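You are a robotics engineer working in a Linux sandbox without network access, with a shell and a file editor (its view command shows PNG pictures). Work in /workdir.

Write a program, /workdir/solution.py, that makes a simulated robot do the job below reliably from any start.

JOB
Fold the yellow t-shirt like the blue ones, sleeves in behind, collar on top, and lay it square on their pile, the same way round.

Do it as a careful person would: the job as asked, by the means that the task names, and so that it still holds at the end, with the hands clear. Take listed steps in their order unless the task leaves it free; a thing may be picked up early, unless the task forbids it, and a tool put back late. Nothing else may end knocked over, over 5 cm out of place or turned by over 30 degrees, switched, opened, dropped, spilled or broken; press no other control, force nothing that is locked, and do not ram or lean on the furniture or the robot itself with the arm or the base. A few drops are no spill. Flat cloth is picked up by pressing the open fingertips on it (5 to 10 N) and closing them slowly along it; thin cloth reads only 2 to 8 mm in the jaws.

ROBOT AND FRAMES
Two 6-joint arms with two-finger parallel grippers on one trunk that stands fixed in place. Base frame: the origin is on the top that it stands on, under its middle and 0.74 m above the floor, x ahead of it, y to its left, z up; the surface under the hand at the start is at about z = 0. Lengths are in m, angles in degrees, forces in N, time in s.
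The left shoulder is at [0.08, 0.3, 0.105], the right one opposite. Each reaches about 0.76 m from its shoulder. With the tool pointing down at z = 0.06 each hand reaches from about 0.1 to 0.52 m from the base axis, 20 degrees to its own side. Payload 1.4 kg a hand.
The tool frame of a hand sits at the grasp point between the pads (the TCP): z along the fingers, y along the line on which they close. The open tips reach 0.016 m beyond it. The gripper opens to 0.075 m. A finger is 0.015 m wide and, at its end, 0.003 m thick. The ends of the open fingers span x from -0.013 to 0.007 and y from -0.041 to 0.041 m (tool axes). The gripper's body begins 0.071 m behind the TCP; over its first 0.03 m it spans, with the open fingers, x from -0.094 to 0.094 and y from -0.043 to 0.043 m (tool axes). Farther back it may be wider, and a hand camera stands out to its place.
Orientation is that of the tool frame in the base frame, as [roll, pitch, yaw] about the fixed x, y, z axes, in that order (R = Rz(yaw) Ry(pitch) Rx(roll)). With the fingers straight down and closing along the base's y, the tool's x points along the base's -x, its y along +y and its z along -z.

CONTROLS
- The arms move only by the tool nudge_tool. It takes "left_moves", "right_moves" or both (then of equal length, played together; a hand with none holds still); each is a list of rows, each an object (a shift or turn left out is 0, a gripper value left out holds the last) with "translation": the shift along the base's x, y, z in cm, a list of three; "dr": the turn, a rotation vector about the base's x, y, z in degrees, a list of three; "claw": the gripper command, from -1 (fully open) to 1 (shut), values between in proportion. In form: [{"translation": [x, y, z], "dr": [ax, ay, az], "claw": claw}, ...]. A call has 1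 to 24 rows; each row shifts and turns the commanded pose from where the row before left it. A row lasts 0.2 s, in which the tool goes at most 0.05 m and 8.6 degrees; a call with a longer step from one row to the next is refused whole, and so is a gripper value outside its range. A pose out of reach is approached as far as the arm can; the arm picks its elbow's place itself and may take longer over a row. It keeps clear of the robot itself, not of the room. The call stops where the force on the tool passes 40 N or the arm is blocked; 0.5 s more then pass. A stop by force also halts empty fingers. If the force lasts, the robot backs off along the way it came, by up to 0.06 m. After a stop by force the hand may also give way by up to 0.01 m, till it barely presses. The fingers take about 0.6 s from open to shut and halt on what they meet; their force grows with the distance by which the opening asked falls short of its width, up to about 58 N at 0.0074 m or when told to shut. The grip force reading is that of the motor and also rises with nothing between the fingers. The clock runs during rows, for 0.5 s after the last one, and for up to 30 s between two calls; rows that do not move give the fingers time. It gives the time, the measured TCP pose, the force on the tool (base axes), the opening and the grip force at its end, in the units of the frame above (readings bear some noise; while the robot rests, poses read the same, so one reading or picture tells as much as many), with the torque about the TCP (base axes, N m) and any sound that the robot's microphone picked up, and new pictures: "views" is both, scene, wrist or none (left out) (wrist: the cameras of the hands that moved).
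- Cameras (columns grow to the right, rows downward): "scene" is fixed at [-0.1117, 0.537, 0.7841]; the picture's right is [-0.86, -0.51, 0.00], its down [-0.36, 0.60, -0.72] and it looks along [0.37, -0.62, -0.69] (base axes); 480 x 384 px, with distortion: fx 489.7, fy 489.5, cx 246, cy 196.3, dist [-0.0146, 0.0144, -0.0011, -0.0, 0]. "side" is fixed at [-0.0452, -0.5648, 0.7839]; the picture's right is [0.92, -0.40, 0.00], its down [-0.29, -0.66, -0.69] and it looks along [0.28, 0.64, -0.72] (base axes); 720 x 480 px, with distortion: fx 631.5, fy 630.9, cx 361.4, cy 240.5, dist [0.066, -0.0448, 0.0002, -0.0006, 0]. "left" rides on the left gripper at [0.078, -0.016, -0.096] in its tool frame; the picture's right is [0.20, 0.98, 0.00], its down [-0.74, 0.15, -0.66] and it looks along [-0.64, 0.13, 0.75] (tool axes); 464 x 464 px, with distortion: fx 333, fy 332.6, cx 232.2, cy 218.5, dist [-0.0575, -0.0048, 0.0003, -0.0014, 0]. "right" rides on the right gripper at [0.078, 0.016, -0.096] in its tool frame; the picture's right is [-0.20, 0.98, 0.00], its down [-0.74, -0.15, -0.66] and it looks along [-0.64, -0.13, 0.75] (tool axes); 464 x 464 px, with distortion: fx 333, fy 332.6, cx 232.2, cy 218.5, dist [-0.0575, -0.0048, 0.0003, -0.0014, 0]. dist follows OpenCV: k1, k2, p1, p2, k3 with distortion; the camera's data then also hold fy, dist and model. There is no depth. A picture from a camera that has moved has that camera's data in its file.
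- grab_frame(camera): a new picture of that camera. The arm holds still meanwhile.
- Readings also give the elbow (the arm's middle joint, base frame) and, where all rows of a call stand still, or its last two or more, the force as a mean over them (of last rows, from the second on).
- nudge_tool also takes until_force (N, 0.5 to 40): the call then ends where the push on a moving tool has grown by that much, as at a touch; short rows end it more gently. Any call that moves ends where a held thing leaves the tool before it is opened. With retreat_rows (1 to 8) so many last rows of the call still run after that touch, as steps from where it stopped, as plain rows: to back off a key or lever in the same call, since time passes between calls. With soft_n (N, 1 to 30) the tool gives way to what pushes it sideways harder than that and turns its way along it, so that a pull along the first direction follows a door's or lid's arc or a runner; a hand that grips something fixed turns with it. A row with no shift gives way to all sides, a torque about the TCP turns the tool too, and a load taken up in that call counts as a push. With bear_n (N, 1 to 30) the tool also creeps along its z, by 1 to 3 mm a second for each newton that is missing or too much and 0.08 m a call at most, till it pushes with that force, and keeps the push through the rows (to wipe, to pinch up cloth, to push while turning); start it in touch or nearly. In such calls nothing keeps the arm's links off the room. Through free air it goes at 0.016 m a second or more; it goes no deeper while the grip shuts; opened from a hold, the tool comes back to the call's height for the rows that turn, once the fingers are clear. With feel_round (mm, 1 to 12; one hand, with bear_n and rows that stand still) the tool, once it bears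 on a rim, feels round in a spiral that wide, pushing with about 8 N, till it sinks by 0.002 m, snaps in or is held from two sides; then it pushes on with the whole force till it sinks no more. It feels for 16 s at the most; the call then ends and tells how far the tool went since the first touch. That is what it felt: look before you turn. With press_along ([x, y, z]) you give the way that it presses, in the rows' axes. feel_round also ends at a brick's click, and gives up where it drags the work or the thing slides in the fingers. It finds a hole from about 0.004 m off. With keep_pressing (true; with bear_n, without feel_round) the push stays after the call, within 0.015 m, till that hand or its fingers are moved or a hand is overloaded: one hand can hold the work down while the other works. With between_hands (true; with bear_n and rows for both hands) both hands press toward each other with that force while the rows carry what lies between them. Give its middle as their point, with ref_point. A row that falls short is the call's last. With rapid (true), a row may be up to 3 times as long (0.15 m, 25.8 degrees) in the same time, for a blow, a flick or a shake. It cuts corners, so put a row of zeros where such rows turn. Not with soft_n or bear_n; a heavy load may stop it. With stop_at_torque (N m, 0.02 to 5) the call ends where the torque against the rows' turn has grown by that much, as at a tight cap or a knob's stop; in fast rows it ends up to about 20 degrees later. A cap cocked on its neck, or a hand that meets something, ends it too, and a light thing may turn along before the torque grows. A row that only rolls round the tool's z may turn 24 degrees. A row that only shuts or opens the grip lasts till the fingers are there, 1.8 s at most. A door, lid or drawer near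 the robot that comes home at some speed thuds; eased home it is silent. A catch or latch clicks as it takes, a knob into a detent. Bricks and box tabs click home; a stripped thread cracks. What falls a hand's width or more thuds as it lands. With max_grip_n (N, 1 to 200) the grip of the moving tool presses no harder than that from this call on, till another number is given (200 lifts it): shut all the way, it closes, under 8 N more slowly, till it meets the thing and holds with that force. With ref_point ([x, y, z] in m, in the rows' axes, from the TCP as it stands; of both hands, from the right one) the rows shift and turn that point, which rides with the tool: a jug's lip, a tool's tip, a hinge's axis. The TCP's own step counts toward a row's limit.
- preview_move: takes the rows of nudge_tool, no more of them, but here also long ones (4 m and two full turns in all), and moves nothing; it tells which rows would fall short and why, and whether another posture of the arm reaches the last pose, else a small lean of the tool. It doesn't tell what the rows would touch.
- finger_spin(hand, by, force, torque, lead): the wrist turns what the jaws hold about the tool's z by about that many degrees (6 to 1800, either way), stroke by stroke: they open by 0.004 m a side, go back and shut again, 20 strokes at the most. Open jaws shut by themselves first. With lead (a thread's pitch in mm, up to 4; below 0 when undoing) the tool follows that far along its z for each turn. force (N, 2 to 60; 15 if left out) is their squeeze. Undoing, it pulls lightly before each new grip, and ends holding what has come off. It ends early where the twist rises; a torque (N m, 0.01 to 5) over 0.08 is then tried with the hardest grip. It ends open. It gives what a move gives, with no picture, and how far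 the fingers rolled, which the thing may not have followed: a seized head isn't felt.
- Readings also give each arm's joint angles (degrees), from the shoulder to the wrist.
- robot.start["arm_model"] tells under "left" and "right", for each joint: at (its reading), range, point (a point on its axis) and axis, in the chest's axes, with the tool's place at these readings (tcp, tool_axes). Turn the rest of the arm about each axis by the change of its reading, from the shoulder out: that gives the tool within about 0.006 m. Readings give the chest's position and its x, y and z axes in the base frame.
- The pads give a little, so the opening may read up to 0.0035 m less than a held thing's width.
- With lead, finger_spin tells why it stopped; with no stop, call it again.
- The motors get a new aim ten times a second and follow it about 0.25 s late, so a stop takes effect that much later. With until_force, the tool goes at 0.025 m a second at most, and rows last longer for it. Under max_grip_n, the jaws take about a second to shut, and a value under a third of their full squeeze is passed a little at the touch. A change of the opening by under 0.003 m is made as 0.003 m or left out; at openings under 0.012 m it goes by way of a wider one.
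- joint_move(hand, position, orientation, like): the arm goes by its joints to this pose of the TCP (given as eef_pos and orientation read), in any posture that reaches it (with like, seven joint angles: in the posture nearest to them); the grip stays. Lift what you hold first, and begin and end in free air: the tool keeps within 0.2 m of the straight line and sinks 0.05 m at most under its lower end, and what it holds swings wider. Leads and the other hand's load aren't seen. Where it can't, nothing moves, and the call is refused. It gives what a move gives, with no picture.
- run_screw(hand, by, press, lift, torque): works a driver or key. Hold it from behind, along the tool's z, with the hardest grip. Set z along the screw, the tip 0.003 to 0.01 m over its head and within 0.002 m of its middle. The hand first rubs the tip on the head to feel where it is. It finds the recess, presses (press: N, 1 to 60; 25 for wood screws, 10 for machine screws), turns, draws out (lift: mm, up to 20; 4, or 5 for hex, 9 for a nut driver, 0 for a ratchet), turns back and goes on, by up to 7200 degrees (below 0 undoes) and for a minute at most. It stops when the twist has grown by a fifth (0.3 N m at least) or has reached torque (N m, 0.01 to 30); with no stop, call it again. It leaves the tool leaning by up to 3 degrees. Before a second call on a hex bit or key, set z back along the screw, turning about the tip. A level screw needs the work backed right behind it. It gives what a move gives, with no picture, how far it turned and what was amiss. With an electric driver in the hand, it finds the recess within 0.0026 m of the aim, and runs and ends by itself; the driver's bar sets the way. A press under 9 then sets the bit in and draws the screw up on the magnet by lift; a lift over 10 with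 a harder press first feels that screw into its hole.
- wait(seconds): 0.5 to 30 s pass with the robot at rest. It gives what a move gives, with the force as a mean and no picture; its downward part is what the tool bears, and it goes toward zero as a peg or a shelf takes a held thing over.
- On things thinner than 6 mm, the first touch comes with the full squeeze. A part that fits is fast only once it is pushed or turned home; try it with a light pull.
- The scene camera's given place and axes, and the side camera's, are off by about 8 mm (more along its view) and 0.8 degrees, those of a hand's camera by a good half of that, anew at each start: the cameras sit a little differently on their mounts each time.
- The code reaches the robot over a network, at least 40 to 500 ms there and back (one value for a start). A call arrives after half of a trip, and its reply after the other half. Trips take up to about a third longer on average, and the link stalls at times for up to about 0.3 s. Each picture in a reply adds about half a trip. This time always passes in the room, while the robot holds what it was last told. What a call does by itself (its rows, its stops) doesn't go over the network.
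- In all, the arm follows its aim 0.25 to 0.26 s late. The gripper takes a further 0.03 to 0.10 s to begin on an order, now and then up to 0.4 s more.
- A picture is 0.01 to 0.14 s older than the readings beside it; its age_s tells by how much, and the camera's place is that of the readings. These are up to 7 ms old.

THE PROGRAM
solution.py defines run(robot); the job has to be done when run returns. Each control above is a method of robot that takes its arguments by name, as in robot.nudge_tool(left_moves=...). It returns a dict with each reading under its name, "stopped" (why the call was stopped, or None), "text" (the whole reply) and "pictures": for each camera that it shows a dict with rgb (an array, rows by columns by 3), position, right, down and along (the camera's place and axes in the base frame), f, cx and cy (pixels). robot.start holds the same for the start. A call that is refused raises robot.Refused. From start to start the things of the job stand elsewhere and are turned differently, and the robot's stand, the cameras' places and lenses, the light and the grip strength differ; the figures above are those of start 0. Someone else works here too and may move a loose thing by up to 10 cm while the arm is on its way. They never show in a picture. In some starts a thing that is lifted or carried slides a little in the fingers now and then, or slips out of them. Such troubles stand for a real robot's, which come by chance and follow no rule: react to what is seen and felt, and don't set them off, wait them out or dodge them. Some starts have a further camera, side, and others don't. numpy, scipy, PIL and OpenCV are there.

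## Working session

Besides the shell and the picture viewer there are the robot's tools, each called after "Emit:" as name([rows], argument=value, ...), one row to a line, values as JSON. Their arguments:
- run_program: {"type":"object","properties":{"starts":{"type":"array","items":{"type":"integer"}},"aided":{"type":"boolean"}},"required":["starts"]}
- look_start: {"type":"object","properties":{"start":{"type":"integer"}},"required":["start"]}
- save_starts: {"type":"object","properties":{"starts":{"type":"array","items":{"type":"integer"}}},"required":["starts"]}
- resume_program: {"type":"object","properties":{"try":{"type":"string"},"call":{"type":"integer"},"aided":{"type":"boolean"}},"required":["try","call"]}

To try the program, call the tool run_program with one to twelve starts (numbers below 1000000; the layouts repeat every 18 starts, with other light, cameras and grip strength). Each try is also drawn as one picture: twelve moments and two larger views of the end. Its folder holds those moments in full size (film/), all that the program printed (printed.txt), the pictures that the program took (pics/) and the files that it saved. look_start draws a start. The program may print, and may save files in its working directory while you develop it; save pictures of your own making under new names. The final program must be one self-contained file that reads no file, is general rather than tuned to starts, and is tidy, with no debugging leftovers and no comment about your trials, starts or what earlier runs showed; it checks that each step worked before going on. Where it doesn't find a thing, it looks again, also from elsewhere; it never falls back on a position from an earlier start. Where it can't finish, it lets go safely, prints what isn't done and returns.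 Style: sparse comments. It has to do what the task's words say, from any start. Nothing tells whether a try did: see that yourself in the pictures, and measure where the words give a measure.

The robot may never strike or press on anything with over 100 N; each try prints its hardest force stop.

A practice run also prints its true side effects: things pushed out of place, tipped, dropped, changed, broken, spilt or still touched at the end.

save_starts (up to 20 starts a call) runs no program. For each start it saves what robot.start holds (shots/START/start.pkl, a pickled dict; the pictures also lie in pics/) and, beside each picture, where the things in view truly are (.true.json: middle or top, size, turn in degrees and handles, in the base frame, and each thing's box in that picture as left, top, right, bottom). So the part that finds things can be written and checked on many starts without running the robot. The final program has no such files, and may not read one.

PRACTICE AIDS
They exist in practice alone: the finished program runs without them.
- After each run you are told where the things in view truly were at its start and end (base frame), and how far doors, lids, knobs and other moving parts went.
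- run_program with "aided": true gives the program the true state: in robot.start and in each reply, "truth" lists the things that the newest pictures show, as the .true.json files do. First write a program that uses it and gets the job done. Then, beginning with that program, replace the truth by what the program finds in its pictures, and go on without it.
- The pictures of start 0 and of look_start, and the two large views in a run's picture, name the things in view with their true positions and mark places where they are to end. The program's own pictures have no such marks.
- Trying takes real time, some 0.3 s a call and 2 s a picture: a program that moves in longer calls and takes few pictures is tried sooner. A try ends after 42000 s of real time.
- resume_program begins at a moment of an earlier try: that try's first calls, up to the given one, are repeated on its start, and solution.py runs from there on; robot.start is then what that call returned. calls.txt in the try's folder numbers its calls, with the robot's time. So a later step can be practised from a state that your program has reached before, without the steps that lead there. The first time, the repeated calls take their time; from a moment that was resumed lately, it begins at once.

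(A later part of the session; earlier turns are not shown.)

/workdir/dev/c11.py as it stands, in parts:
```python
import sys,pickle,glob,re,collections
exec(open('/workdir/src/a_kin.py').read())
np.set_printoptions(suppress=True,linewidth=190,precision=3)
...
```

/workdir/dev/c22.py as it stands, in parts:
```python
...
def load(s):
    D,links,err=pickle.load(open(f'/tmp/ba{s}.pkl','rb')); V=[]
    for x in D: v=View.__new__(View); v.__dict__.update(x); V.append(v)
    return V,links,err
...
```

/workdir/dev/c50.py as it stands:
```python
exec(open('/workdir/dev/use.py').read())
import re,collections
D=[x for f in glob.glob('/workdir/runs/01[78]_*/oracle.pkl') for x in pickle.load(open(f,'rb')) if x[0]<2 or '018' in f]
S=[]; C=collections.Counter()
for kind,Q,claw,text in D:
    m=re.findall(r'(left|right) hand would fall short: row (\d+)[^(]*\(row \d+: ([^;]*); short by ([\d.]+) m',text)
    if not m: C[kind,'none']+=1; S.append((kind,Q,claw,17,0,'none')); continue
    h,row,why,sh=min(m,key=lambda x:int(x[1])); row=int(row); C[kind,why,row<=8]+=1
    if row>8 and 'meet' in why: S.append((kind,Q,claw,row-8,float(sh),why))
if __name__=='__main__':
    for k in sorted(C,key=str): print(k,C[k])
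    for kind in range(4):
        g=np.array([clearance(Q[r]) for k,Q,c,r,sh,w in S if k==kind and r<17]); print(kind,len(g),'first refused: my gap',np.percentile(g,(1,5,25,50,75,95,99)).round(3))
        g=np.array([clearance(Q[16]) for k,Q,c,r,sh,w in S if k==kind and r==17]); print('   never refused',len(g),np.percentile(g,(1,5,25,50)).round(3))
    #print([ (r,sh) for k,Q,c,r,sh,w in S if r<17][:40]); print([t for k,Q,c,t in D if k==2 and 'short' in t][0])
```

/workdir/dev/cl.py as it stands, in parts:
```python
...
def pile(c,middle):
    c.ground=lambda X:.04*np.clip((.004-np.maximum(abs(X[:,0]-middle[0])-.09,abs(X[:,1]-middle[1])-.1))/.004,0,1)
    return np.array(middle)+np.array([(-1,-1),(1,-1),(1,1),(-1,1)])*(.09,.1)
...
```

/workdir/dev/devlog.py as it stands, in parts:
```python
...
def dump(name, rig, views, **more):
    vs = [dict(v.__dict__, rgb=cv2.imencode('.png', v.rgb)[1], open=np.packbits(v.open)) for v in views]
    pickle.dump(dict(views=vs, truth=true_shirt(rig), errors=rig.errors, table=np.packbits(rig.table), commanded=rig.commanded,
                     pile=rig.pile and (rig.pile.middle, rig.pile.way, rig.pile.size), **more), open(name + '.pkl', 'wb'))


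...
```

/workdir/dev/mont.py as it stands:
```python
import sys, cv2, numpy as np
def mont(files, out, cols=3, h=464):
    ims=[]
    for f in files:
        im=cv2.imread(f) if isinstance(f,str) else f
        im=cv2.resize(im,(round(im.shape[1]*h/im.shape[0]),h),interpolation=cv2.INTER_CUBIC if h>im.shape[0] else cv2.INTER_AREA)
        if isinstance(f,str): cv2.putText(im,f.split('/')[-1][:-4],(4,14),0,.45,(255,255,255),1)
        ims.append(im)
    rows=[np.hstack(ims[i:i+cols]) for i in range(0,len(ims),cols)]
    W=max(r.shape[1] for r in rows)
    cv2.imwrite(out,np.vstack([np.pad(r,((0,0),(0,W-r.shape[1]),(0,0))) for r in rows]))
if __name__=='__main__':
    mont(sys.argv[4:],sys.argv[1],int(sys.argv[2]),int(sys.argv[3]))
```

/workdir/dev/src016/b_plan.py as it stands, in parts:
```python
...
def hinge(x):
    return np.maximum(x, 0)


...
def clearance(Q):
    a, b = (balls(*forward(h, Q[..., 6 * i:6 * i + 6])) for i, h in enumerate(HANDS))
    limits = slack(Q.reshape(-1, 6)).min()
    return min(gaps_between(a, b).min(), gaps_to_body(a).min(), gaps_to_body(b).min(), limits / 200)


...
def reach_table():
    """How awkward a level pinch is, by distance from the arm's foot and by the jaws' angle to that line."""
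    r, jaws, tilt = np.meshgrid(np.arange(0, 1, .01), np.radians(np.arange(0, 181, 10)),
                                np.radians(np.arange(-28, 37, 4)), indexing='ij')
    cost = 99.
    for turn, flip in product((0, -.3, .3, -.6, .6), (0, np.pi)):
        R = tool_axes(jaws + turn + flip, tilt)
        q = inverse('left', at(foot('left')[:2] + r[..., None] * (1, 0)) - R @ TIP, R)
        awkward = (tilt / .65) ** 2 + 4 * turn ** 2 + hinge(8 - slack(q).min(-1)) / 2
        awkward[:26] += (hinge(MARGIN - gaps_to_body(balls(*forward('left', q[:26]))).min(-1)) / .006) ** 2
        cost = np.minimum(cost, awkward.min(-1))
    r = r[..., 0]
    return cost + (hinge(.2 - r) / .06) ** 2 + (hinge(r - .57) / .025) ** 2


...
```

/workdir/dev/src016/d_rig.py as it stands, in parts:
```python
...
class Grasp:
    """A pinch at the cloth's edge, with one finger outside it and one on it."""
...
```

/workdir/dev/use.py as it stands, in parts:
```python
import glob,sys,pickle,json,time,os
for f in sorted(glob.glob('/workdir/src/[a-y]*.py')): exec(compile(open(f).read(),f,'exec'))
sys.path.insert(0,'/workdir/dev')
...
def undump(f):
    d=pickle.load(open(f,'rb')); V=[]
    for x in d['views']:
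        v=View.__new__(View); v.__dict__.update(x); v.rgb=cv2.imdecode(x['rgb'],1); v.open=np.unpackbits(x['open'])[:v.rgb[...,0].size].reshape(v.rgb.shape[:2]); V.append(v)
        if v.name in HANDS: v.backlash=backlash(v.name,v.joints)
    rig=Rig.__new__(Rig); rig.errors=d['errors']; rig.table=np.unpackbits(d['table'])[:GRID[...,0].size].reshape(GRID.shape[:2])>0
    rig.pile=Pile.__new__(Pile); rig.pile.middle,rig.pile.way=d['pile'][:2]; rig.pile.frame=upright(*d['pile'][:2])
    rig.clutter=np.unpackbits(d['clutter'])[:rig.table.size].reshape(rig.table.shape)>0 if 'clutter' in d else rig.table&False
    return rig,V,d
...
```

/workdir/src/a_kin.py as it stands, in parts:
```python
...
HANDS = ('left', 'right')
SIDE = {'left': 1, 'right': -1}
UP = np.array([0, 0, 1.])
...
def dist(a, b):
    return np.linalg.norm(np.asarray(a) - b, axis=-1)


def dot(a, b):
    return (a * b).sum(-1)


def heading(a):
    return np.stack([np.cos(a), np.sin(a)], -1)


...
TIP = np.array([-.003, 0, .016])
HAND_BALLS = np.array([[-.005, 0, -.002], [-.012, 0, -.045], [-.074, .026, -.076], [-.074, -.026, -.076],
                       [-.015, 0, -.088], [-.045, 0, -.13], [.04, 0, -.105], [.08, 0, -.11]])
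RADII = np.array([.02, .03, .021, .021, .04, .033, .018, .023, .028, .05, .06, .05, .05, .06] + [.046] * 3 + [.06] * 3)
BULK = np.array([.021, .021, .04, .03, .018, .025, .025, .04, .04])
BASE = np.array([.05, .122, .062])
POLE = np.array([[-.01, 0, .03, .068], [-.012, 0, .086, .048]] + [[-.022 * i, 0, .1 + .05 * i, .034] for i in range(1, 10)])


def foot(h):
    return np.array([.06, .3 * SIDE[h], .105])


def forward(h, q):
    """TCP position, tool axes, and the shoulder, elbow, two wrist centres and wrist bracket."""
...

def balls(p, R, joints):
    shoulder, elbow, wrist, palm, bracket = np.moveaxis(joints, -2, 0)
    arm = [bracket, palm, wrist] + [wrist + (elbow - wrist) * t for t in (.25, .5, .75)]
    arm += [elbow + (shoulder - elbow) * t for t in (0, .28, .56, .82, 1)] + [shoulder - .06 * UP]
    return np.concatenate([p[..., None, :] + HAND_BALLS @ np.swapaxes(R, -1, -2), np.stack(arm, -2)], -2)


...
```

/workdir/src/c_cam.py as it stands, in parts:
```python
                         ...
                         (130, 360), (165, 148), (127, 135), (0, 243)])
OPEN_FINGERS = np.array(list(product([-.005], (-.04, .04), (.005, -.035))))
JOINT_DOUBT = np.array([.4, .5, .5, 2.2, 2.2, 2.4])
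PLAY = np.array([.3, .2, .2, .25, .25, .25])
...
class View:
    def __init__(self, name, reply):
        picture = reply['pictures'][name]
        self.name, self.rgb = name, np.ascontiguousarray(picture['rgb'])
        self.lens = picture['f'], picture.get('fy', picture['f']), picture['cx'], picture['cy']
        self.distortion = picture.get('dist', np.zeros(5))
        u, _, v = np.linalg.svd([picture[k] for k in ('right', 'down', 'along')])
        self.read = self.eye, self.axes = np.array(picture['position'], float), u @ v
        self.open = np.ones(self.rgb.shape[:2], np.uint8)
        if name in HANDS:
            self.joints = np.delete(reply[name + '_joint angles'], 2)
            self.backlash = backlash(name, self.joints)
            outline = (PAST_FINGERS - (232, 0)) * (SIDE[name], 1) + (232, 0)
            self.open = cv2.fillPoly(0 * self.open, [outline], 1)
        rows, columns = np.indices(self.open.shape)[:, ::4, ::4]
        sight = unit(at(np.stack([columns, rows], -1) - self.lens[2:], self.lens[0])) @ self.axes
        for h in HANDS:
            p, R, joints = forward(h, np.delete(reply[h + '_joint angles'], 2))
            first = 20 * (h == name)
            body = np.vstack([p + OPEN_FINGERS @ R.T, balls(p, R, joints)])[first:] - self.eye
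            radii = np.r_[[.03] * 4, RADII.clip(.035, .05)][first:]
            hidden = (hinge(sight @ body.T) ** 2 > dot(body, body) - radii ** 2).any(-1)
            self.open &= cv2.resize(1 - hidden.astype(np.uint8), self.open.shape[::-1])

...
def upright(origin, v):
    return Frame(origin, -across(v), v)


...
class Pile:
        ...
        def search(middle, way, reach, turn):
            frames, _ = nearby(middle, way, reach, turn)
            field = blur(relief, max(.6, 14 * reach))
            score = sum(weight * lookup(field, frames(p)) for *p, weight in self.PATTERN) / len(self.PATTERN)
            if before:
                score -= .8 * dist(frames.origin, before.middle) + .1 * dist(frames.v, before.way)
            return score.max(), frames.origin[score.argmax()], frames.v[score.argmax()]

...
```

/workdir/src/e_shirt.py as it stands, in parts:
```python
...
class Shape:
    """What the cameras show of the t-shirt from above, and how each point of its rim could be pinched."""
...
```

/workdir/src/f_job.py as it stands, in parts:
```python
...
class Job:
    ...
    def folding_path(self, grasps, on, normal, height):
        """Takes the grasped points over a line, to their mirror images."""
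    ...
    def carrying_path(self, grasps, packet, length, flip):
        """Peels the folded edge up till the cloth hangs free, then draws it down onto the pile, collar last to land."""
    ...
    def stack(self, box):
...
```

```bash
cd /workdir && grep -B8 "^LOST" runs/016_start215/log.txt | cut -c1-250; ls runs/016_start215 | tr '\n' ' '; grep -n "blocked" runs/016_start215/calls.txt | cut -c1-300; grep -h "blocked" runs/0*/log.txt | cut -c1-260 | head; head -c 600 runs/016_start215/calls.txt
```

```text
  6251 +  9s t=349.9 n=7 l [0.378 0.15  0.313] F[-2  1 -3] op 0.0747 0 r [ 0.112 -0.052  0.395] F[ 0 -1 -1] op 0.0750 0 
NOTE 9 views 4 hidden 0 cpu 55 (0.5, 0.032)
BOX [0.155 0.362] filled 1.00 jut 0.010 wrinkles 72
HALF
plan {'left': (array([0.316, 0.149]), -66.0), 'right': (array([0.195, 0.105]), -66.0)} margin 0.012 cost 48 clear 0.011 1 tilt 0.00 jump 14 miss 0.001 at 17 strain 0.000
  6272 + 14s t=357.4 n=18 l [0.316 0.169 0.043] F[2 1 0] op 0.0447 0 r [0.185 0.095 0.057] F[-1 -1  4] op 0.0452 0 
  6286 +106s t=361.2 n=12 l [0.323 0.171 0.033] F[-1  8 -8] op 0.0035 43 r [0.196 0.093 0.049] F[-1 -2  7] op 0.0165 50 
  6393 +153s t=366.0 n=24 l [ 0.407 -0.033  0.024] F[-1  1 -1] op 0.0155 0 r [ 0.285 -0.101  0.053] F[-3  1 -2] op 0.0185 17 stopped in row 21 (left hand): the arm was blocked (forearm on the other arm); the commanded pose is now the measured one
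LOST
calls.txt film film.png log.txt pics printed.txt solution.py step0.pkl step1.pkl step10.pkl step11.pkl step12.pkl step13.pkl step14.pkl step15.pkl step16.pkl step17.pkl step2.pkl step3.pkl step4.pkl step5.pkl step6.pkl step7.pkl step8.pkl step9.pkl   3192 +  9s t=192.7 n=21 l [0.149 0.008 0.242] F[0 0 0] op 0.0398 0 r [ 0.288 -0.053  0.314] F[2 1 2] op 0.0396 0 stopped in row 9 (left hand): the arm was blocked (arm near the other arm); the commanded pose is now the measured one left hand out of reach, ap
  3658 +196s t=183.8 n=24 l [0.449 0.028 0.387] F[ 6 -4  4] op 0.0053 43 r [ 0.47  -0.071  0.402] F[0 1 1] op 0.0027 40 stopped in row 22 (right hand): the arm was blocked; the commanded pose is now the measured one
  1584 +134s t=127.8 n=24 l [0.069 0.119 0.031] F[0 0 0] op 0.0400 0 r [ 0.079 -0.159  0.025] F[1 2 0] op 0.0400 0 stopped in row 20 (right hand): the arm was blocked (arm near the robot's body); the commanded pose is now the measured one
  3929 + 92s t=254.4 n=24 l [0.074 0.156 0.028] F[0 0 1] op 0.0400 0 r [ 0.077 -0.119  0.029] F[ 0 -1  0] op 0.0400 0 stopped in row 16 (left hand): the arm was blocked (hand on the robot's body); the commanded pose is now the measured one
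  4021 + 25s t=255.7 n=12 l [0.076 0.152 0.029] F[0 0 0] op 0.0406 0 r [ 0.077 -0.119  0.029] F[-1  0  0] op 0.0400 0 stopped in row 4 (left hand): the arm was blocked (arm near the robot's body); the commanded pose is now the measured one
  1966 +102s t=189.5 n=22 l [0.079 0.157 0.032] F[-1 -1  1] op 0.0320 0 r [ 0.086 -0.119  0.028] F[ 1 -1  0] op 0.0323 0 stopped in row 15 (left hand): the arm was blocked (arm near the robot's body); the commanded pose is now the measured one
  2068 + 36s t=191.4 n=12 l [0.077 0.156 0.032] F[-1 -1  0] op 0.0317 0 r [ 0.085 -0.119  0.028] F[0 1 0] op 0.0323 0 stopped in row 5 (left hand): the arm was blocked (arm near the robot's body); the commanded pose is now the measured one
  1698 +137s t=157.1 n=23 l [0.094 0.157 0.025] F[ 0 -1  0] op 0.0319 0 r [ 0.07  -0.128  0.027] F[ 0 -1  0] op 0.0319 0 stopped in row 20 (left hand): the arm was blocked (arm near the robot's body); the commanded pose is now the measured one
  4363 +316s t=366.0 n=20 l [0.09  0.161 0.027] F[ 0 -1  0] op 0.0322 0 r [ 0.066 -0.126  0.028] F[ 0 -1 -1] op 0.0316 0 stopped in row 18 (left hand): the arm was blocked (arm near the robot's body); the commanded pose is now the measured one
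  6393 +153s t=366.0 n=24 l [ 0.407 -0.033  0.024] F[-1  1 -1] op 0.0155 0 r [ 0.285 -0.101  0.053] F[-3  1 -2] op 0.0185 17 stopped in row 21 (left hand): the arm was blocked (forearm on the other arm); the commanded pose is now the measured one
1 5.6 s nudge_tool
2 8.4 s nudge_tool
3 14.2 s nudge_tool
4 16.0 s nudge_tool
5 21.8 s nudge_tool
6 31.7 s nudge_tool
7 34.9 s nudge_tool
8 36.8 s preview_move
9 42.3 s nudge_tool
10 46.0 s nudge_tool
11 51.8 s nudge_tool
12 57.3 s nudge_tool
13 58.9 s nudge_tool
14 64.7 s nudge_tool
15 67.9 s nudge_tool
16 69.8 s preview_move
17 73.2 s nudge_tool
18 76.5 s nudge_tool
19 82.3 s nudge_tool
20 87.9 s nudge_tool
21 89.7 s nudge_tool
22 95.4 s nudge_tool
23 98.6 s nudge_tool
24 100.6 s preview_move
25 106.1 s nudge_tool
26 109.2 s nudge_tool
27 112.4 s nudge_tool
28 118.1 s nudge_tool
29 122.4 s n
```

```bash
cd /workdir && cat > dev/c52.py <<'EOF'
import glob,re
s=open('/workdir/dev/use.py').read().replace('/workdir/src/','/workdir/dev/src016/').replace("rig.pile.frame=upright(*d['pile'][:2])","rig.pile.size=d['pile'][2]")
exec(s)
from multiprocessing import Pool
log=lambda *a:None
VARIANT=dict(sweep=True); MOST_MOVES=1e9
def one(a):
    st,k,kind,pinch,res=a
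    rig,V,d=undump(f'/workdir/runs/016_start{st}/step{k}.pkl'); rig.commanded=d['commanded']; rig.reachable=lambda Q:True; rig.handle=lambda hands,Q,*a,**k:(setattr(rig,'Q',Q),hands)[1]
    job=Job.__new__(Job); job.rig=rig; job.moves=job.misses=0; job.shunned=[]
    G=[Grasp(np.array(e),heading(np.radians(t))) for e,t in pinch]; m=(G[0].edge+G[1].edge)/2; w=G[0].inward
    g=dict(zip(HANDS,G)); shape=Shape(rig,V,.014)
    if kind=='HALF': path=job.folding_path(g,m+.16*w,-w,.02)
    else: path=job.carrying_path(g,upright(m,w),.195,kind=='True')
    job.act([(g,path)],pace=.025)
    return a,getattr(rig,'Q',None)
A=[]
for f in sorted(glob.glob('/workdir/runs/016_*/log.txt')):
    st=int(f.split('start')[1].split('/')[0])
    for k,part in enumerate(open(f).read().split('\nNOTE ')[1:]):
        m=re.search(r'^(HALF|CARRY (\w+))',part,re.M)
        if not m: continue
        P=re.findall(r"^plan \{'left': \(array\(\[(.*?)\]\), (.*?)\), 'right': \(array\(\[(.*?)\]\), (.*?)\)",part,re.M)
        r=re.search(r'n=1[2-4] l \[[^\]]*? (\S+) ?\] F\[(.*?)\] op (\S+) (\d+) r \[[^\]]*? (\S+) ?\] F\[(.*?)\] op (\S+) (\d+)',part[m.start():][part[m.start():].find('op 0.04'):])
        if P: p=P[-1]; A.append((st,k,m.group(2) or 'HALF',[(eval(p[0]),float(p[1])),(eval(p[2]),float(p[3]))],('MISSED' if 'MISSED' in part else 'LOST' if 'LOST' in part else 'ok',r and r.groups())))
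pickle.dump(Pool(2).map(one,A),open('/tmp/q016.pkl','wb'))
EOF
export OMP_NUM_THREADS=1 OPENBLAS_NUM_THREADS=1; python3 dev/c52.py; cat > dev/c53.py <<'EOF'
exec(open('/workdir/dev/use.py').read())
th=pickle.load(open('/tmp/th20.pkl','rb'))
def gap(Q):
    B=[]
    for i,h in enumerate(HANDS):
        p,R,J=forward(h,Q[6*i:6*i+6]); B.append(np.vstack([p+(th['hb']*(1,SIDE[h],1))@R.T,balls(p,R,J)[-12:]]))
    g=dist(B[0][:,None],B[1])-th['r'][:,None]-th['r']; return g.min(),np.unravel_index(g.argmin(),g.shape)
for a,Q in pickle.load(open('/tmp/q016.pkl','rb')):
    if Q is None: print(a[:3],'none'); continue
    g,ij=gap(Q[3]); le=[np.degrees(np.arccos(-forward(h,Q[3,6*i:6*i+6])[1][2,2])) for i,h in enumerate(HANDS)]
    print(*a[:3],a[4][0],'old %.3f new %.3f'%(clearance(Q[3]),g),*ij,'all %.3f'%min(gap(q)[0] for q in Q),'lean %.0f %.0f'%tuple(le),a[4][1] and ' '.join(a[4][1]))
EOF
python3 dev/c53.py
```

```text
180 16 HALF ok old 0.010 new 0.018 18 2 all 0.012 lean 26 31 0.024 0 2 0 0.0040 55 0.037  1  0 -1 0.0024 26
180 17 True LOST old 0.012 new 0.007 9 9 all 0.004 lean 1 30 0.071  0  2 -1 0.0130 58 0.03  1 -3 -2 0.0022 46
180 18 True MISSED old 0.012 new 0.045 18 15 all 0.021 lean 12 10 0.072  2  0 -1 0.0000 40 0.035  1  0 -1 0.0036 58
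180 19 True MISSED old 0.012 new 0.045 25 22 all 0.021 lean 17 7 0.074  5 -4  0 0.0000 42 0.032  0 -2 -3 0.0042 58
182 10 HALF ok old 0.012 new 0.040 18 10 all 0.023 lean 20 6 0.032  0  1 -2 0.0018 34 0.039  1  2 -2 0.0025 56
182 11 True ok old 0.011 new 0.024 8 8 all 0.005 lean 12 21 0.052  1 -1  2 0.0453 0 0.053 -1  0  3 0.0451 0
182 12 False MISSED old 0.011 new 0.026 9 19 all -0.003 lean 25 31 0.043 3 0 0 0.0000 43 0.041 10  7  0 0.0042 16
188 9 HALF ok old 0.015 new 0.032 10 18 all 0.008 lean 15 23 0.028  1 -6 -1 0.0027 42 0.033  0  0 -2 0.0025 47
188 10 True ok old 0.012 new 0.012 8 8 all 0.007 lean 17 22 0.028  2 -4 -2 0.0040 52 0.031 -2 -1 -2 0.0045 60
188 11 True MISSED old 0.004 new 0.012 20 9 all -0.006 lean 7 39 None
193 9 HALF ok old 0.019 new 0.021 10 18 all 0.021 lean 13 17 0.037  3 -2 -1 0.0020 53 0.038 7 1 0 0.0020 34
193 10 True ok old 0.012 new 0.019 8 8 all 0.014 lean 11 21 0.057 -1  1  0 0.0450 0 0.05 0 1 1 0.0447 0
193 11 False ok old 0.013 new 0.016 8 8 all 0.014 lean 16 16 0.093 0 1 3 0.0452 0 0.093 3 4 2 0.0446 0
196 10 HALF MISSED old 0.012 new 0.001 9 9 all 0.001 lean 37 13 None
196 11 HALF MISSED old 0.012 new 0.001 9 9 all 0.001 lean 37 13 0.029 1 0 0 0.0000 8 0.034  1 -1 -1 0.0044 55
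196 12 HALF MISSED old 0.012 new 0.003 9 9 all 0.003 lean 37 13 0.03  7 -6  1 0.0000 45 0.032 6 1 1 0.0048 58
196 13 HALF MISSED old 0.012 new 0.005 9 9 all 0.005 lean 37 12 0.03  7 -7  0 0.0000 8 0.032 2 0 0 0.0061 17
202 9 HALF ok old 0.012 new 0.029 10 18 all 0.020 lean 15 20 0.036  0  0 -3 0.0032 40 0.034 -1  0 -3 0.0032 53
202 10 True ok old 0.011 new 0.025 8 18 all -0.009 lean 33 1 0.036 -3  2 -2 0.0046 57 0.033  1  1 -1 0.0067 28
202 11 False MISSED old 0.011 new 0.022 20 22 all 0.009 lean 38 29 0.067  0  0 -2 0.0000 41 0.058 -2 -1 -1 0.0035 57
202 12 False MISSED old 0.011 new 0.036 8 18 all 0.016 lean 45 25 0.064 -1  0 -2 0.0002 0 0.062 7 4 0 0.0000 43
202 13 False MISSED old 0.011 new 0.024 8 18 all 0.016 lean 43 23 0.072  4  4 -1 0.0000 29 0.065 8 2 3 0.0062 12
205 6 HALF ok old 0.012 new 0.014 18 10 all 0.014 lean 9 21 0.041 0 0 1 0.0030 40 0.035 -1  0  0 0.0026 42
205 7 True MISSED old 0.011 new 0.021 22 27 all -0.005 lean 29 7 0.029 0 1 0 0.0000 40 0.036 -3 -4  0 0.0067 9
205 8 True MISSED old 0.007 new 0.020 22 25 all 0.004 lean 40 22 0.029  1  3 -2 0.0000 41 0.036 -3 -6 -1 0.0063 14
205 9 True MISSED old 0.009 new 0.016 20 25 all -0.004 lean 39 12 0.025  2  2 -2 0.0000 12 0.029 -3 -7  1 0.0044 53
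205 10 True ok old 0.010 new 0.016 9 19 all 0.009 lean 38 31 0.034  2  3 -2 0.0022 33 0.036 -6 -6 -1 0.0081 8
208 5 HALF ok old 0.012 new 0.015 8 8 all 0.014 lean 24 13 0.041  1  0 -2 0.0030 43 0.034 -1 -1 -2 0.0019 21
208 6 True ok old 0.012 new 0.012 8 8 all 0.003 lean 24 12 0.039 -2  2 -1 0.0057 37 0.035  1  1 -1 0.0051 56
208 7 False ok old 0.007 new 0.015 24 20 all -0.016 lean 20 60 None
208 8 True ok old 0.039 new 0.066 18 9 all -0.010 lean 27 51 0.185 8 1 3 0.0448 0 0.164 4 6 1 0.0448 0
215 8 HALF MISSED old 0.012 new 0.016 10 8 all 0.009 lean 3 23 0.035 0 1 0 0.0030 50 0.04 0 0 0 0.0000 0
215 9 HALF LOST old 0.012 new 0.013 10 8 all 0.006 lean 1 24 0.033 -1  8 -8 0.0035 43 0.049 -1 -2  7 0.0165 50
215 10 True MISSED old 0.015 new 0.015 10 8 all 0.002 lean 1 23 0.021  4  5 -4 0.0000 38 0.034  0 -9  2 0.0020 27
215 11 True ok old 0.012 new 0.018 11 8 all -0.002 lean 8 31 0.022  1  0 -4 0.0075 33 0.041 -3  0  3 0.0037 39
```

```bash
cd /workdir && ls runs/016_start215/pics | grep scene | tr '\n' ' '; grep -n "36[16]\.[02] s" runs/016_start215/calls.txt; cat dev/c38.py; cat dev/mont.py | head -20
```

```text
000_scene.json 000_scene.png 017_scene.json 017_scene.png 018_scene.json 018_scene.png 028_scene.json 028_scene.png 029_scene.json 029_scene.png 041_scene.json 041_scene.png 042_scene.json 042_scene.png 053_scene.json 053_scene.png 054_scene.json 054_scene.png 055_scene.json 055_scene.png 064_scene.json 064_scene.png 065_scene.json 065_scene.png 079_scene.json 079_scene.png 080_scene.json 080_scene.png 091_scene.json 091_scene.png 100_scene.json 100_scene.png 120_scene.json 120_scene.png 142_scene.json 142_scene.png 143_scene.json 143_scene.png 144_scene.json 144_scene.png 153_scene.json 153_scene.png 154_scene.json 154_scene.png 161_scene.json 161_scene.png 162_scene.json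 162_scene.png 170_scene.json 170_scene.png 171_scene.json 171_scene.png 172_scene.json 172_scene.png 179_scene.json 179_scene.png 180_scene.json 180_scene.png 93:93 361.2 s nudge_tool
94:94 366.0 s nudge_tool
"""pictures taken during op n: RUN H cams start:n,n (suffix l/r/s picks the camera)"""
import sys,os,glob,cv2,json,pickle,numpy as np
sys.path.insert(0,'/workdir/dev'); from mont import mont
def spans(run,s):
    D=f'/workdir/runs/{run}_start{s}'; P=sorted((int(os.path.basename(f).split('_')[0]),json.load(open(f))['position']) for f in glob.glob(D+'/pics/*_left.json'))
    out=[]; k0=0
    for n in range(len(glob.glob(D+'/step*.pkl'))):
        V=[v for v in pickle.load(open(f'{D}/step{n}.pkl','rb'))['views'] if v['name']=='left']; ks=[]
        for v in V:
            k0=next(k for k,p in P if k>k0 and np.abs(np.array(p)-v['read'][0]).max()<2e-4); ks.append(k0)
        out.append(ks)
    return [(a[-1],b[0]) for a,b in zip(out,out[1:]+[[9999]])]
if __name__=='__main__':
    run,H,cams=sys.argv[1],int(sys.argv[2]),sys.argv[3]; ims=[]
    for a in sys.argv[4:]:
        s,ns=a.split(':'); O=spans(run,s)
        for n in ns.split(','):
            cs=cams
            if n[-1] in 'lrsd': cs=n[-1]; n=n[:-1]
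            for c in cs:
                name=dict(l='left',r='right',s='scene',d='side')[c]
                ks=[k for k in range(O[int(n)][0]+1,min(O[int(n)][1],O[int(n)][0]+40)) if os.path.exists(f'/workdir/runs/{run}_start{s}/pics/{k:03d}_{name}.png')]
                for k in ks[-2:] if c in 'lr' else ks:
                    im=cv2.imread(f'/workdir/runs/{run}_start{s}/pics/{k:03d}_{name}.png')
                    if c in 'lr' and 'Z' in os.environ: im=np.ascontiguousarray(im[60:380,70:390])
                    cv2.putText(im,f'{s}.{n} {c}{k}',(4,22),0,.8,(255,255,255),2); ims.append(im)
    mont(ims,'/workdir/v/a.png',int(os.environ.get('C',6)),H)
import sys, cv2, numpy as np
def mont(files, out, cols=3, h=464):
    ims=[]
    for f in files:
        im=cv2.imread(f) if isinstance(f,str) else f
        im=cv2.resize(im,(round(im.shape[1]*h/im.shape[0]),h),interpolation=cv2.INTER_CUBIC if h>im.shape[0] else cv2.INTER_AREA)
        if isinstance(f,str): cv2.putText(im,f.split('/')[-1][:-4],(4,14),0,.45,(255,255,255),1)
        ims.append(im)
    rows=[np.hstack(ims[i:i+cols]) for i in range(0,len(ims),cols)]
    W=max(r.shape[1] for r in rows)
    cv2.imwrite(out,np.vstack([np.pad(r,((0,0),(0,W-r.shape[1]),(0,0))) for r in rows]))
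if __name__=='__main__':
    mont(sys.argv[4:],sys.argv[1],int(sys.argv[2]),int(sys.argv[3]))
```

```bash
cd /workdir && python3 - <<'EOF'
import cv2,sys,glob,numpy as np
sys.path.insert(0,'dev'); from mont import mont
mont([f'runs/016_start215/pics/{k}_scene.png' for k in ('091','100','120')]+['start0/pics/000_side.png'],'v/a.png',2,620)
EOF
```

```text
(no output)
```

View /workdir/v/a.png

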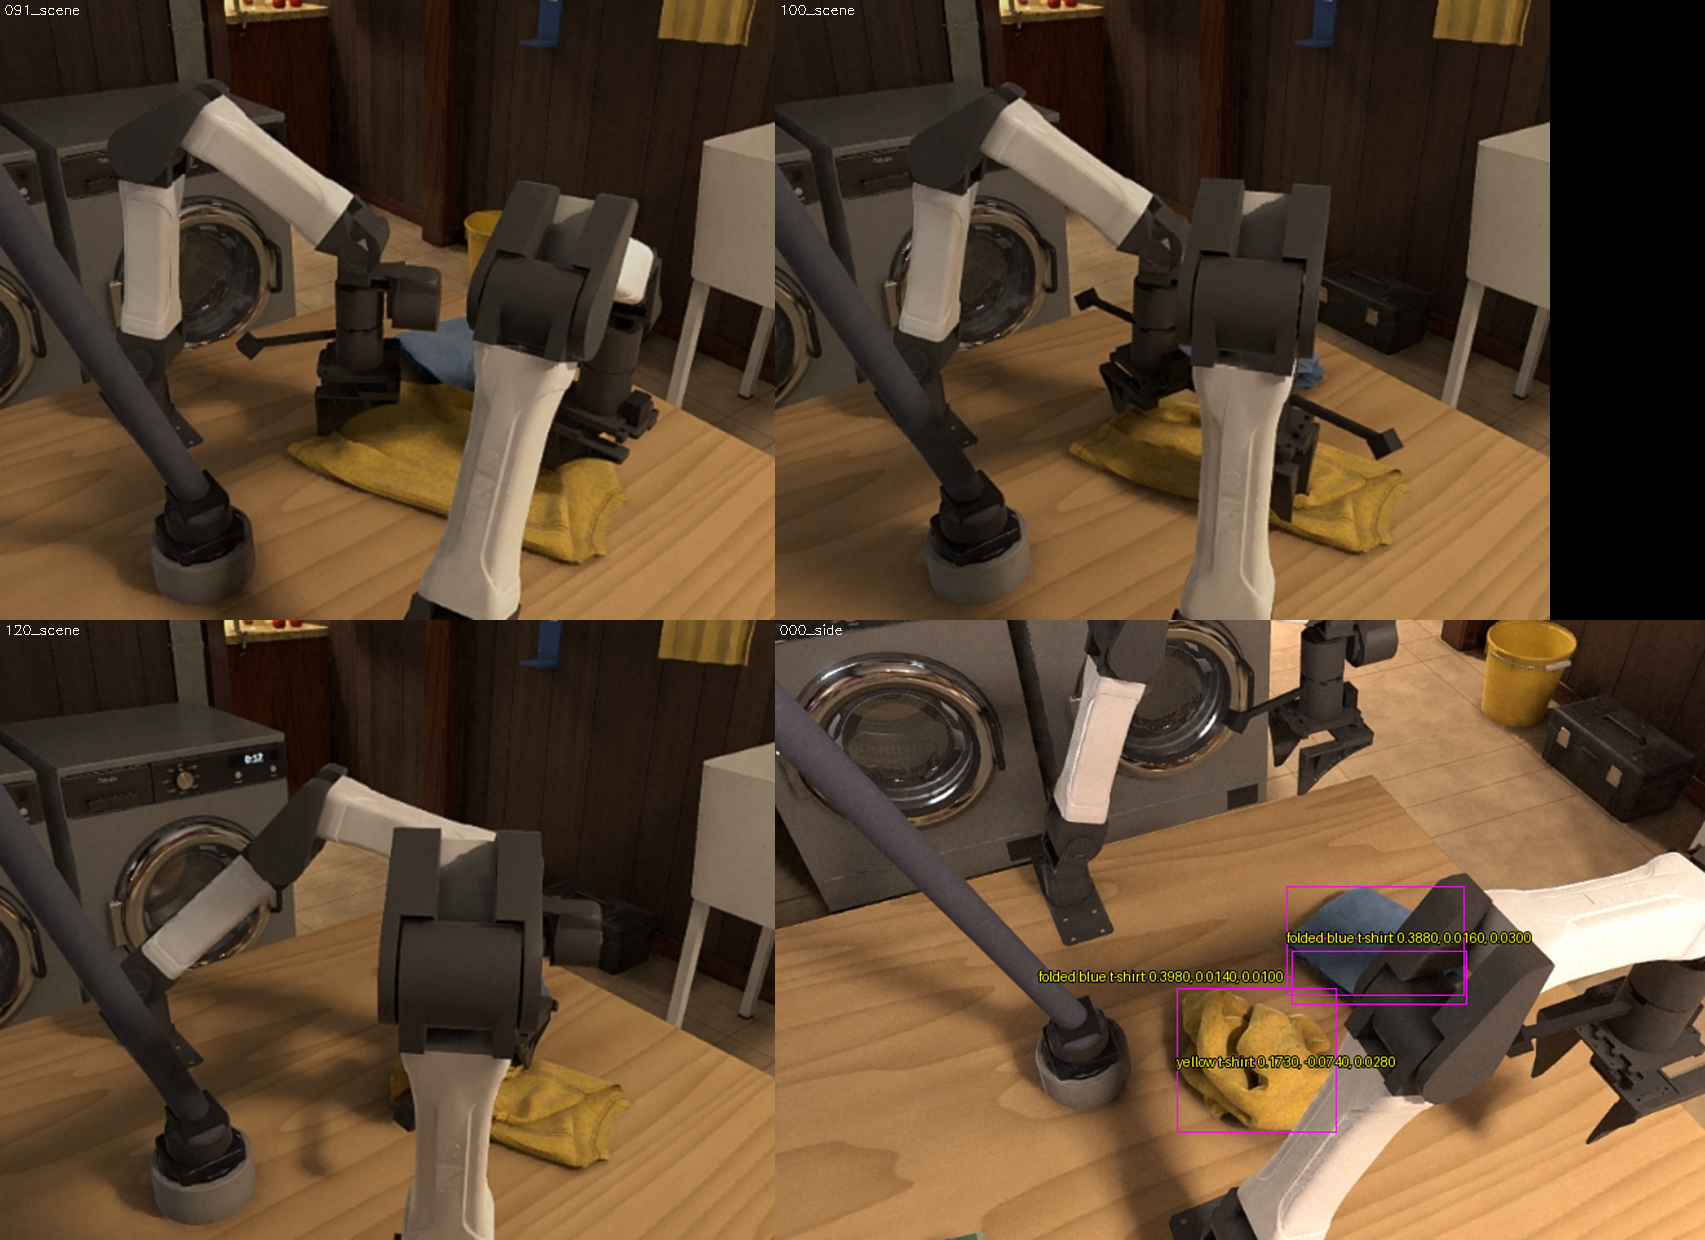

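```bash
cd /workdir && python3 - <<'EOF'
s=open('src/a_kin.py').read()
a=s.index("HAND_BALLS = "); b=s.index("def foot(h)")
s=s[:a]+'''HAND_BALLS = np.array(
    [(x, s * y, z, r) for x, y, z, r in ((-.006, .028, .001, .012), (-.005, .037, -.031, .013), (-.005, .049, -.062, .013),
                                         (-.043, .034, -.062, .016), (-.08, .049, -.061, .014)) for s in (1, -1)]
    + [(-.078, 0, -.072, .024), (-.01, 0, -.07, .018), (-.043, 0, -.105, .029), (-.043, 0, -.145, .032),
       (.005, -.003, -.117, .012), (.045, -.01, -.115, .012), (.084, -.019, -.11, .014)])
ARM = len(HAND_BALLS)
RADII = np.r_[HAND_BALLS[:, 3], .029, .037, .053, .046, .046, .06, .046, .046, .046, .053, .055, .051]
BASE = np.array([.05, .122, .064])
POLE = np.array([(-.004, 0, .027, .063), (-.005, 0, .082, .042)]
                + [(-.022 * i, 0, .1 + .05 * i, min(.024 + .004 * i, .039)) for i in range(1, 10)])


'''+s[b:]
a=s.index("def balls(")
s=s[:a]+'''def balls(h, p, R, joints):
    """Middles of the balls that stand for a hand and its arm."""
    shoulder, elbow, wrist, palm, bracket = np.moveaxis(joints, -2, 0)
    arm = [bracket, palm, wrist] + [wrist + (elbow - wrist) * t for t in (.25, .5, .75)]
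    arm += [elbow + (shoulder - elbow) * t for t in (0, .28, .56, .82, 1)] + [shoulder - .06 * UP]
    hand = p[..., None, :] + (HAND_BALLS[:, :3] * (1, SIDE[h], 1)) @ np.swapaxes(R, -1, -2)
    return np.concatenate([hand, np.stack(arm, -2)], -2)


def body(h, q):
    return balls(h, *forward(h, q))


def gaps(a, radii_a, b, radii_b):
    """For each ball of the first set, its gap to the second set."""
    squares = dot(a, a)[..., :, None] + dot(b, b)[..., None, :] - 2 * a @ np.swapaxes(b, -1, -2)
    return (np.sqrt(abs(squares)) - radii_b).min(-1) - radii_a


def gaps_between(a, b):
    return gaps(a, RADII, b, RADII)


def gap_to_bases(p):
    d = np.stack([abs(p[..., 0] - .06), abs(abs(p[..., 1]) - .3), p[..., 2]], -1) - BASE
    return dist(np.maximum(d, 0), 0) + np.minimum(d.max(-1), 0)


def gaps_to_body(a):
    hand, radii = a[..., :ARM + 1, :], RADII[:ARM + 1]
    return np.concatenate([gaps(a[..., :ARM + 6, :], RADII[:ARM + 6], POLE[:, :3], POLE[:, 3]),
                           gaps(hand, radii, a[..., ARM + 7:, :], RADII[ARM + 7:]), gap_to_bases(hand) - radii], -1)
'''
open('src/a_kin.py','w').write(s)
s=open('src/c_cam.py').read()
s=s.replace('''            first = 20 * (h == name)
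            body = np.vstack([p + OPEN_FINGERS @ R.T, balls(p, R, joints)])[first:] - self.eye
            radii = np.r_[[.03] * 4, RADII.clip(.035, .05)][first:]
            hidden = (hinge(sight @ body.T) ** 2 > dot(body, body) - radii ** 2).any(-1)
''','''            first = (ARM + 8) * (h == name)
            parts, radii = balls(h, p, R, joints)[first:] - self.eye, (RADII[first:] + .02).clip(0, .05)
            hidden = (hinge(sight @ parts.T) ** 2 > dot(parts, parts) - radii ** 2).any(-1)
''').replace("OPEN_FINGERS = np.array(list(product([-.005], (-.04, .04), (.005, -.035))))\n","")
open('src/c_cam.py','w').write(s)
s=open('src/b_plan.py').read()
s=s.replace("balls(*forward(h, Q[..., 6 * i:6 * i + 6]))","body(h, Q[..., 6 * i:6 * i + 6])").replace("balls(*forward('left', q[:26]))","body('left', q[:26])")
open('src/b_plan.py','w').write(s)
EOF
cat > dev/c53.py <<'EOF'
exec(open('/workdir/dev/c50.py').read().split("if __name__")[0])
for kind in range(4):
    g=np.array([clearance(Q[r]) for k,Q,c,r,sh,w in S if k==kind and r<17]); print(kind,len(g),'first refused: my gap',np.percentile(g,(5,50,95,99,100)).round(3))
for a,Q in pickle.load(open('/tmp/q016.pkl','rb')):
    if Q is not None and a[0] in(180,196,215,208,193,188): print(*a[:3],a[4][0],'%.3f'%gaps_between(body('left',Q[3,:6]),body('right',Q[3,6:])).min(),end=' | ')
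EOF
python3 dev/c53.py
```

```text
0 1088 first refused: my gap [-0.016 -0.006 -0.     0.002  0.007]
1 521 first refused: my gap [-0.02  -0.009 -0.001  0.004  0.009]
2 922 first refused: my gap [-0.026 -0.012  0.     0.006  0.011]
3 258 first refused: my gap [-0.021 -0.011  0.002  0.006  0.009]
180 16 HALF ok 0.010 | 180 17 True LOST 0.000 | 180 18 True MISSED 0.038 | 180 19 True MISSED 0.039 | 188 9 HALF ok 0.032 | 188 10 True ok -0.004 | 188 11 True MISSED -0.012 | 193 9 HALF ok 0.016 | 193 10 True ok 0.001 | 193 11 False ok -0.002 | 196 10 HALF MISSED -0.007 | 196 11 HALF MISSED -0.006 | 196 12 HALF MISSED -0.004 | 196 13 HALF MISSED -0.002 | 208 5 HALF ok -0.003 | 208 6 True ok -0.003 | 208 7 False ok -0.008 | 208 8 True ok 0.060 | 215 8 HALF MISSED 0.003 | 215 9 HALF LOST 0.002 | 215 10 True MISSED 0.008 | 215 11 True ok 0.016 | 
```

```bash
cd /workdir && cat dev/c46.py; sed -i 's/balls(p, R, joints)/balls(h, p, R, joints)/' src/d_rig.py; OMP_NUM_THREADS=1 python3 dev/c46.py 016 260 182:11,12 202:10,11 188:10,11 208:6,7 193:10,11,12 205:10,11 2>&1 | tail
```

```text
"""before / after pairs in the packet's own way; after at height z with true pile"""
exec(open('/workdir/dev/use.py').read())
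import re
run=sys.argv[1]; H=int(sys.argv[2]); ims=[]; R=float(os.environ.get('R',.16))
def cut(im,o,v):
    u=-across(v); M=cv2.getAffineTransform(np.float32([px(o),px(o+R*u),px(o+R*v)]),np.float32([(H/2,H/2),(H,H/2),(H/2,0)]))
    return cv2.warpAffine(im,M,(H,H),flags=cv2.INTER_CUBIC),lambda p:tuple((np.array([(p[:2]-o)@u,-(p[:2]-o)@v])/R*H/2+H/2).round().astype(int).tolist())
for a in sys.argv[3:]:
    s,ns=a.split(':'); L=open(f'/workdir/runs/{run}_start{s}/log.txt').read().split('NOTE ')
    for n in map(int,ns.split(',')):
        pl=[l for l in L[n].split('\n') if l.startswith('plan')][-1]; G=re.findall(r"'(\w)\w+': \(array\(\[\s*(\S+)\s*,\s*(\S+?)\s*\]\), (\S+?)\)",pl)
        rig,V,d=undump(f'/workdir/runs/{run}_start{s}/step{n-1}.pkl'); v=heading(np.radians(float(G[0][3])))
        im,f=cut(show(fused(V,rig.ground(GRID)+.018)),d['centre'],v)
        for h,x,y,t in G: cv2.circle(im,f(np.array([float(x),float(y)])),4,(0,0,255) if h=='l' else (255,0,0),-1)
        cv2.putText(im,'%s.%d'%(s,n-1),(3,14),0,.5,(255,255,255),1); ims.append(im); est=rig.pile
        rig,V,d=undump(f'/workdir/runs/{run}_start{s}/step{n}.pkl'); B=sorted([x for x in d['all'] or [] if 'blue' in x['name']],key=lambda x:-x['centre'][2])
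        P=upright(np.array(B[0]['centre'][:2]),heading(np.radians(B[0]['yaw']+90))) if B else upright(est.middle,est.way)
        im,f=cut(show(fused(V,.058)),P.origin,P.v); C=np.array([(-1,-1),(1,-1),(1,1),(-1,1)])*(.09,.0995)
        if B: cv2.polylines(im,[np.array([f(P(c)) for c in C])],True,(255,255,255),1)
        cv2.polylines(im,[np.array([f(upright(est.middle,est.way)(c)) for c in C])],True,(255,255,0),1)
        for p,col in zip(d['released'],[(0,0,255),(255,0,0)]): cv2.circle(im,f(np.array(p)),4,col,-1)
        t=d['truth']
        if t:
            for p in t['corners']: cv2.circle(im,f(np.array(p)),3,(255,255,255),-1)
            for p in t['own_corners']: cv2.circle(im,f(np.array(p)),3,(255,0,255),1)
            cv2.circle(im,f(np.array(t['neck'])),4,(0,200,0),-1); cv2.putText(im,'top %.3f neck z %.3f'%(t['top_z'],t['neck'][2]),(3,H-5),0,.45,(255,255,255),1)
        ims.append(im)
mont(ims,'/workdir/v/a.png',int(os.environ.get('C',6)),H)
```

View /workdir/v/a.png

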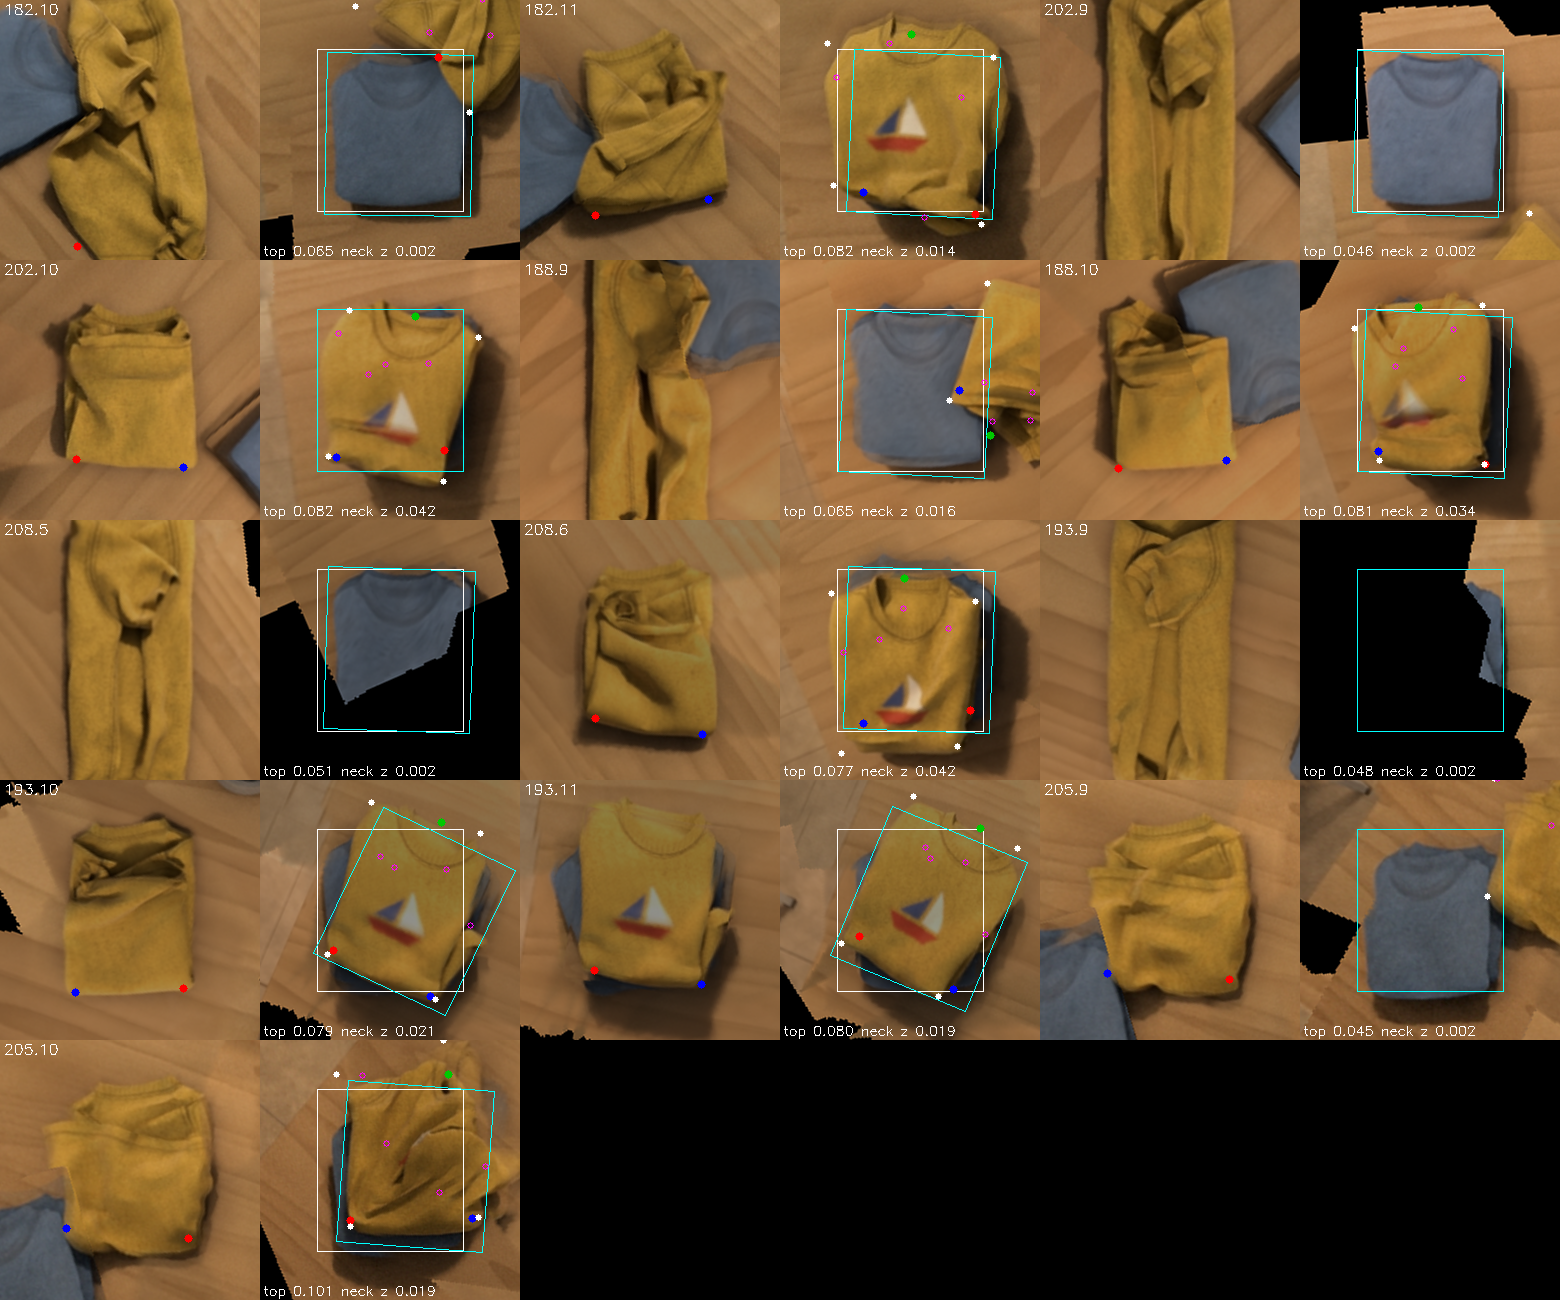

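```bash
cd /workdir && cat dev/sheet.py; OMP_NUM_THREADS=1 python3 dev/sheet.py 016 250 212:3_14 193:5,6,7 215:4,5,6 2>&1 | tail -3
```

```text
exec(open('/workdir/dev/use.py').read())
run=sys.argv[1]; H=int(sys.argv[2]); cols=int(os.environ.get('C',0)); rows=[]; R=float(os.environ.get('R',.27))
for a in sys.argv[3:]:
    s,_,pick=a.partition(':')
    fs=sorted(glob.glob(f'/workdir/runs/{run}_start{s}/step*.pkl'),key=lambda f:int(f.split('step')[-1][:-4])); rows.append([])
    if pick: fs=eval('fs[%s]'%pick.replace('_',':')) if '_' in pick else [fs[int(i)] for i in pick.split(',')]
    for f in fs:
        rig,V,d=undump(f); t=d['truth']; im=show(fused(V,rig.ground(GRID)+.008)); mark(im,t)
        c=t['centre'] if t else d.get('centre',(.3,0))
        im=crop(im,c[:2],R); im=cv2.resize(im,(H,H),interpolation=cv2.INTER_AREA if H<len(im) else cv2.INTER_CUBIC)
        cv2.putText(im,'%s.%s %s'%(s,f.split('step')[-1][:-4],d.get('what','')),(3,12),0,.42,(255,255,255),1); rows[-1].append(im)
if cols: mont([x for r in rows for x in r+[0*r[0]]*(-len(r)%cols*('P' in os.environ))],'/workdir/v/a.png',cols,H)
else: n=max(map(len,rows)); mont([x for r in rows for x in r+[0*r[0]]*(n-len(r))],'/workdir/v/a.png',n,H)
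```

```bash
cd /workdir && C=6 OMP_NUM_THREADS=1 python3 dev/sheet.py 016 270 212:3_15 193:5,6,7 215:4,5,6 2>&1 | tail -3
```

```text
(no output)
```

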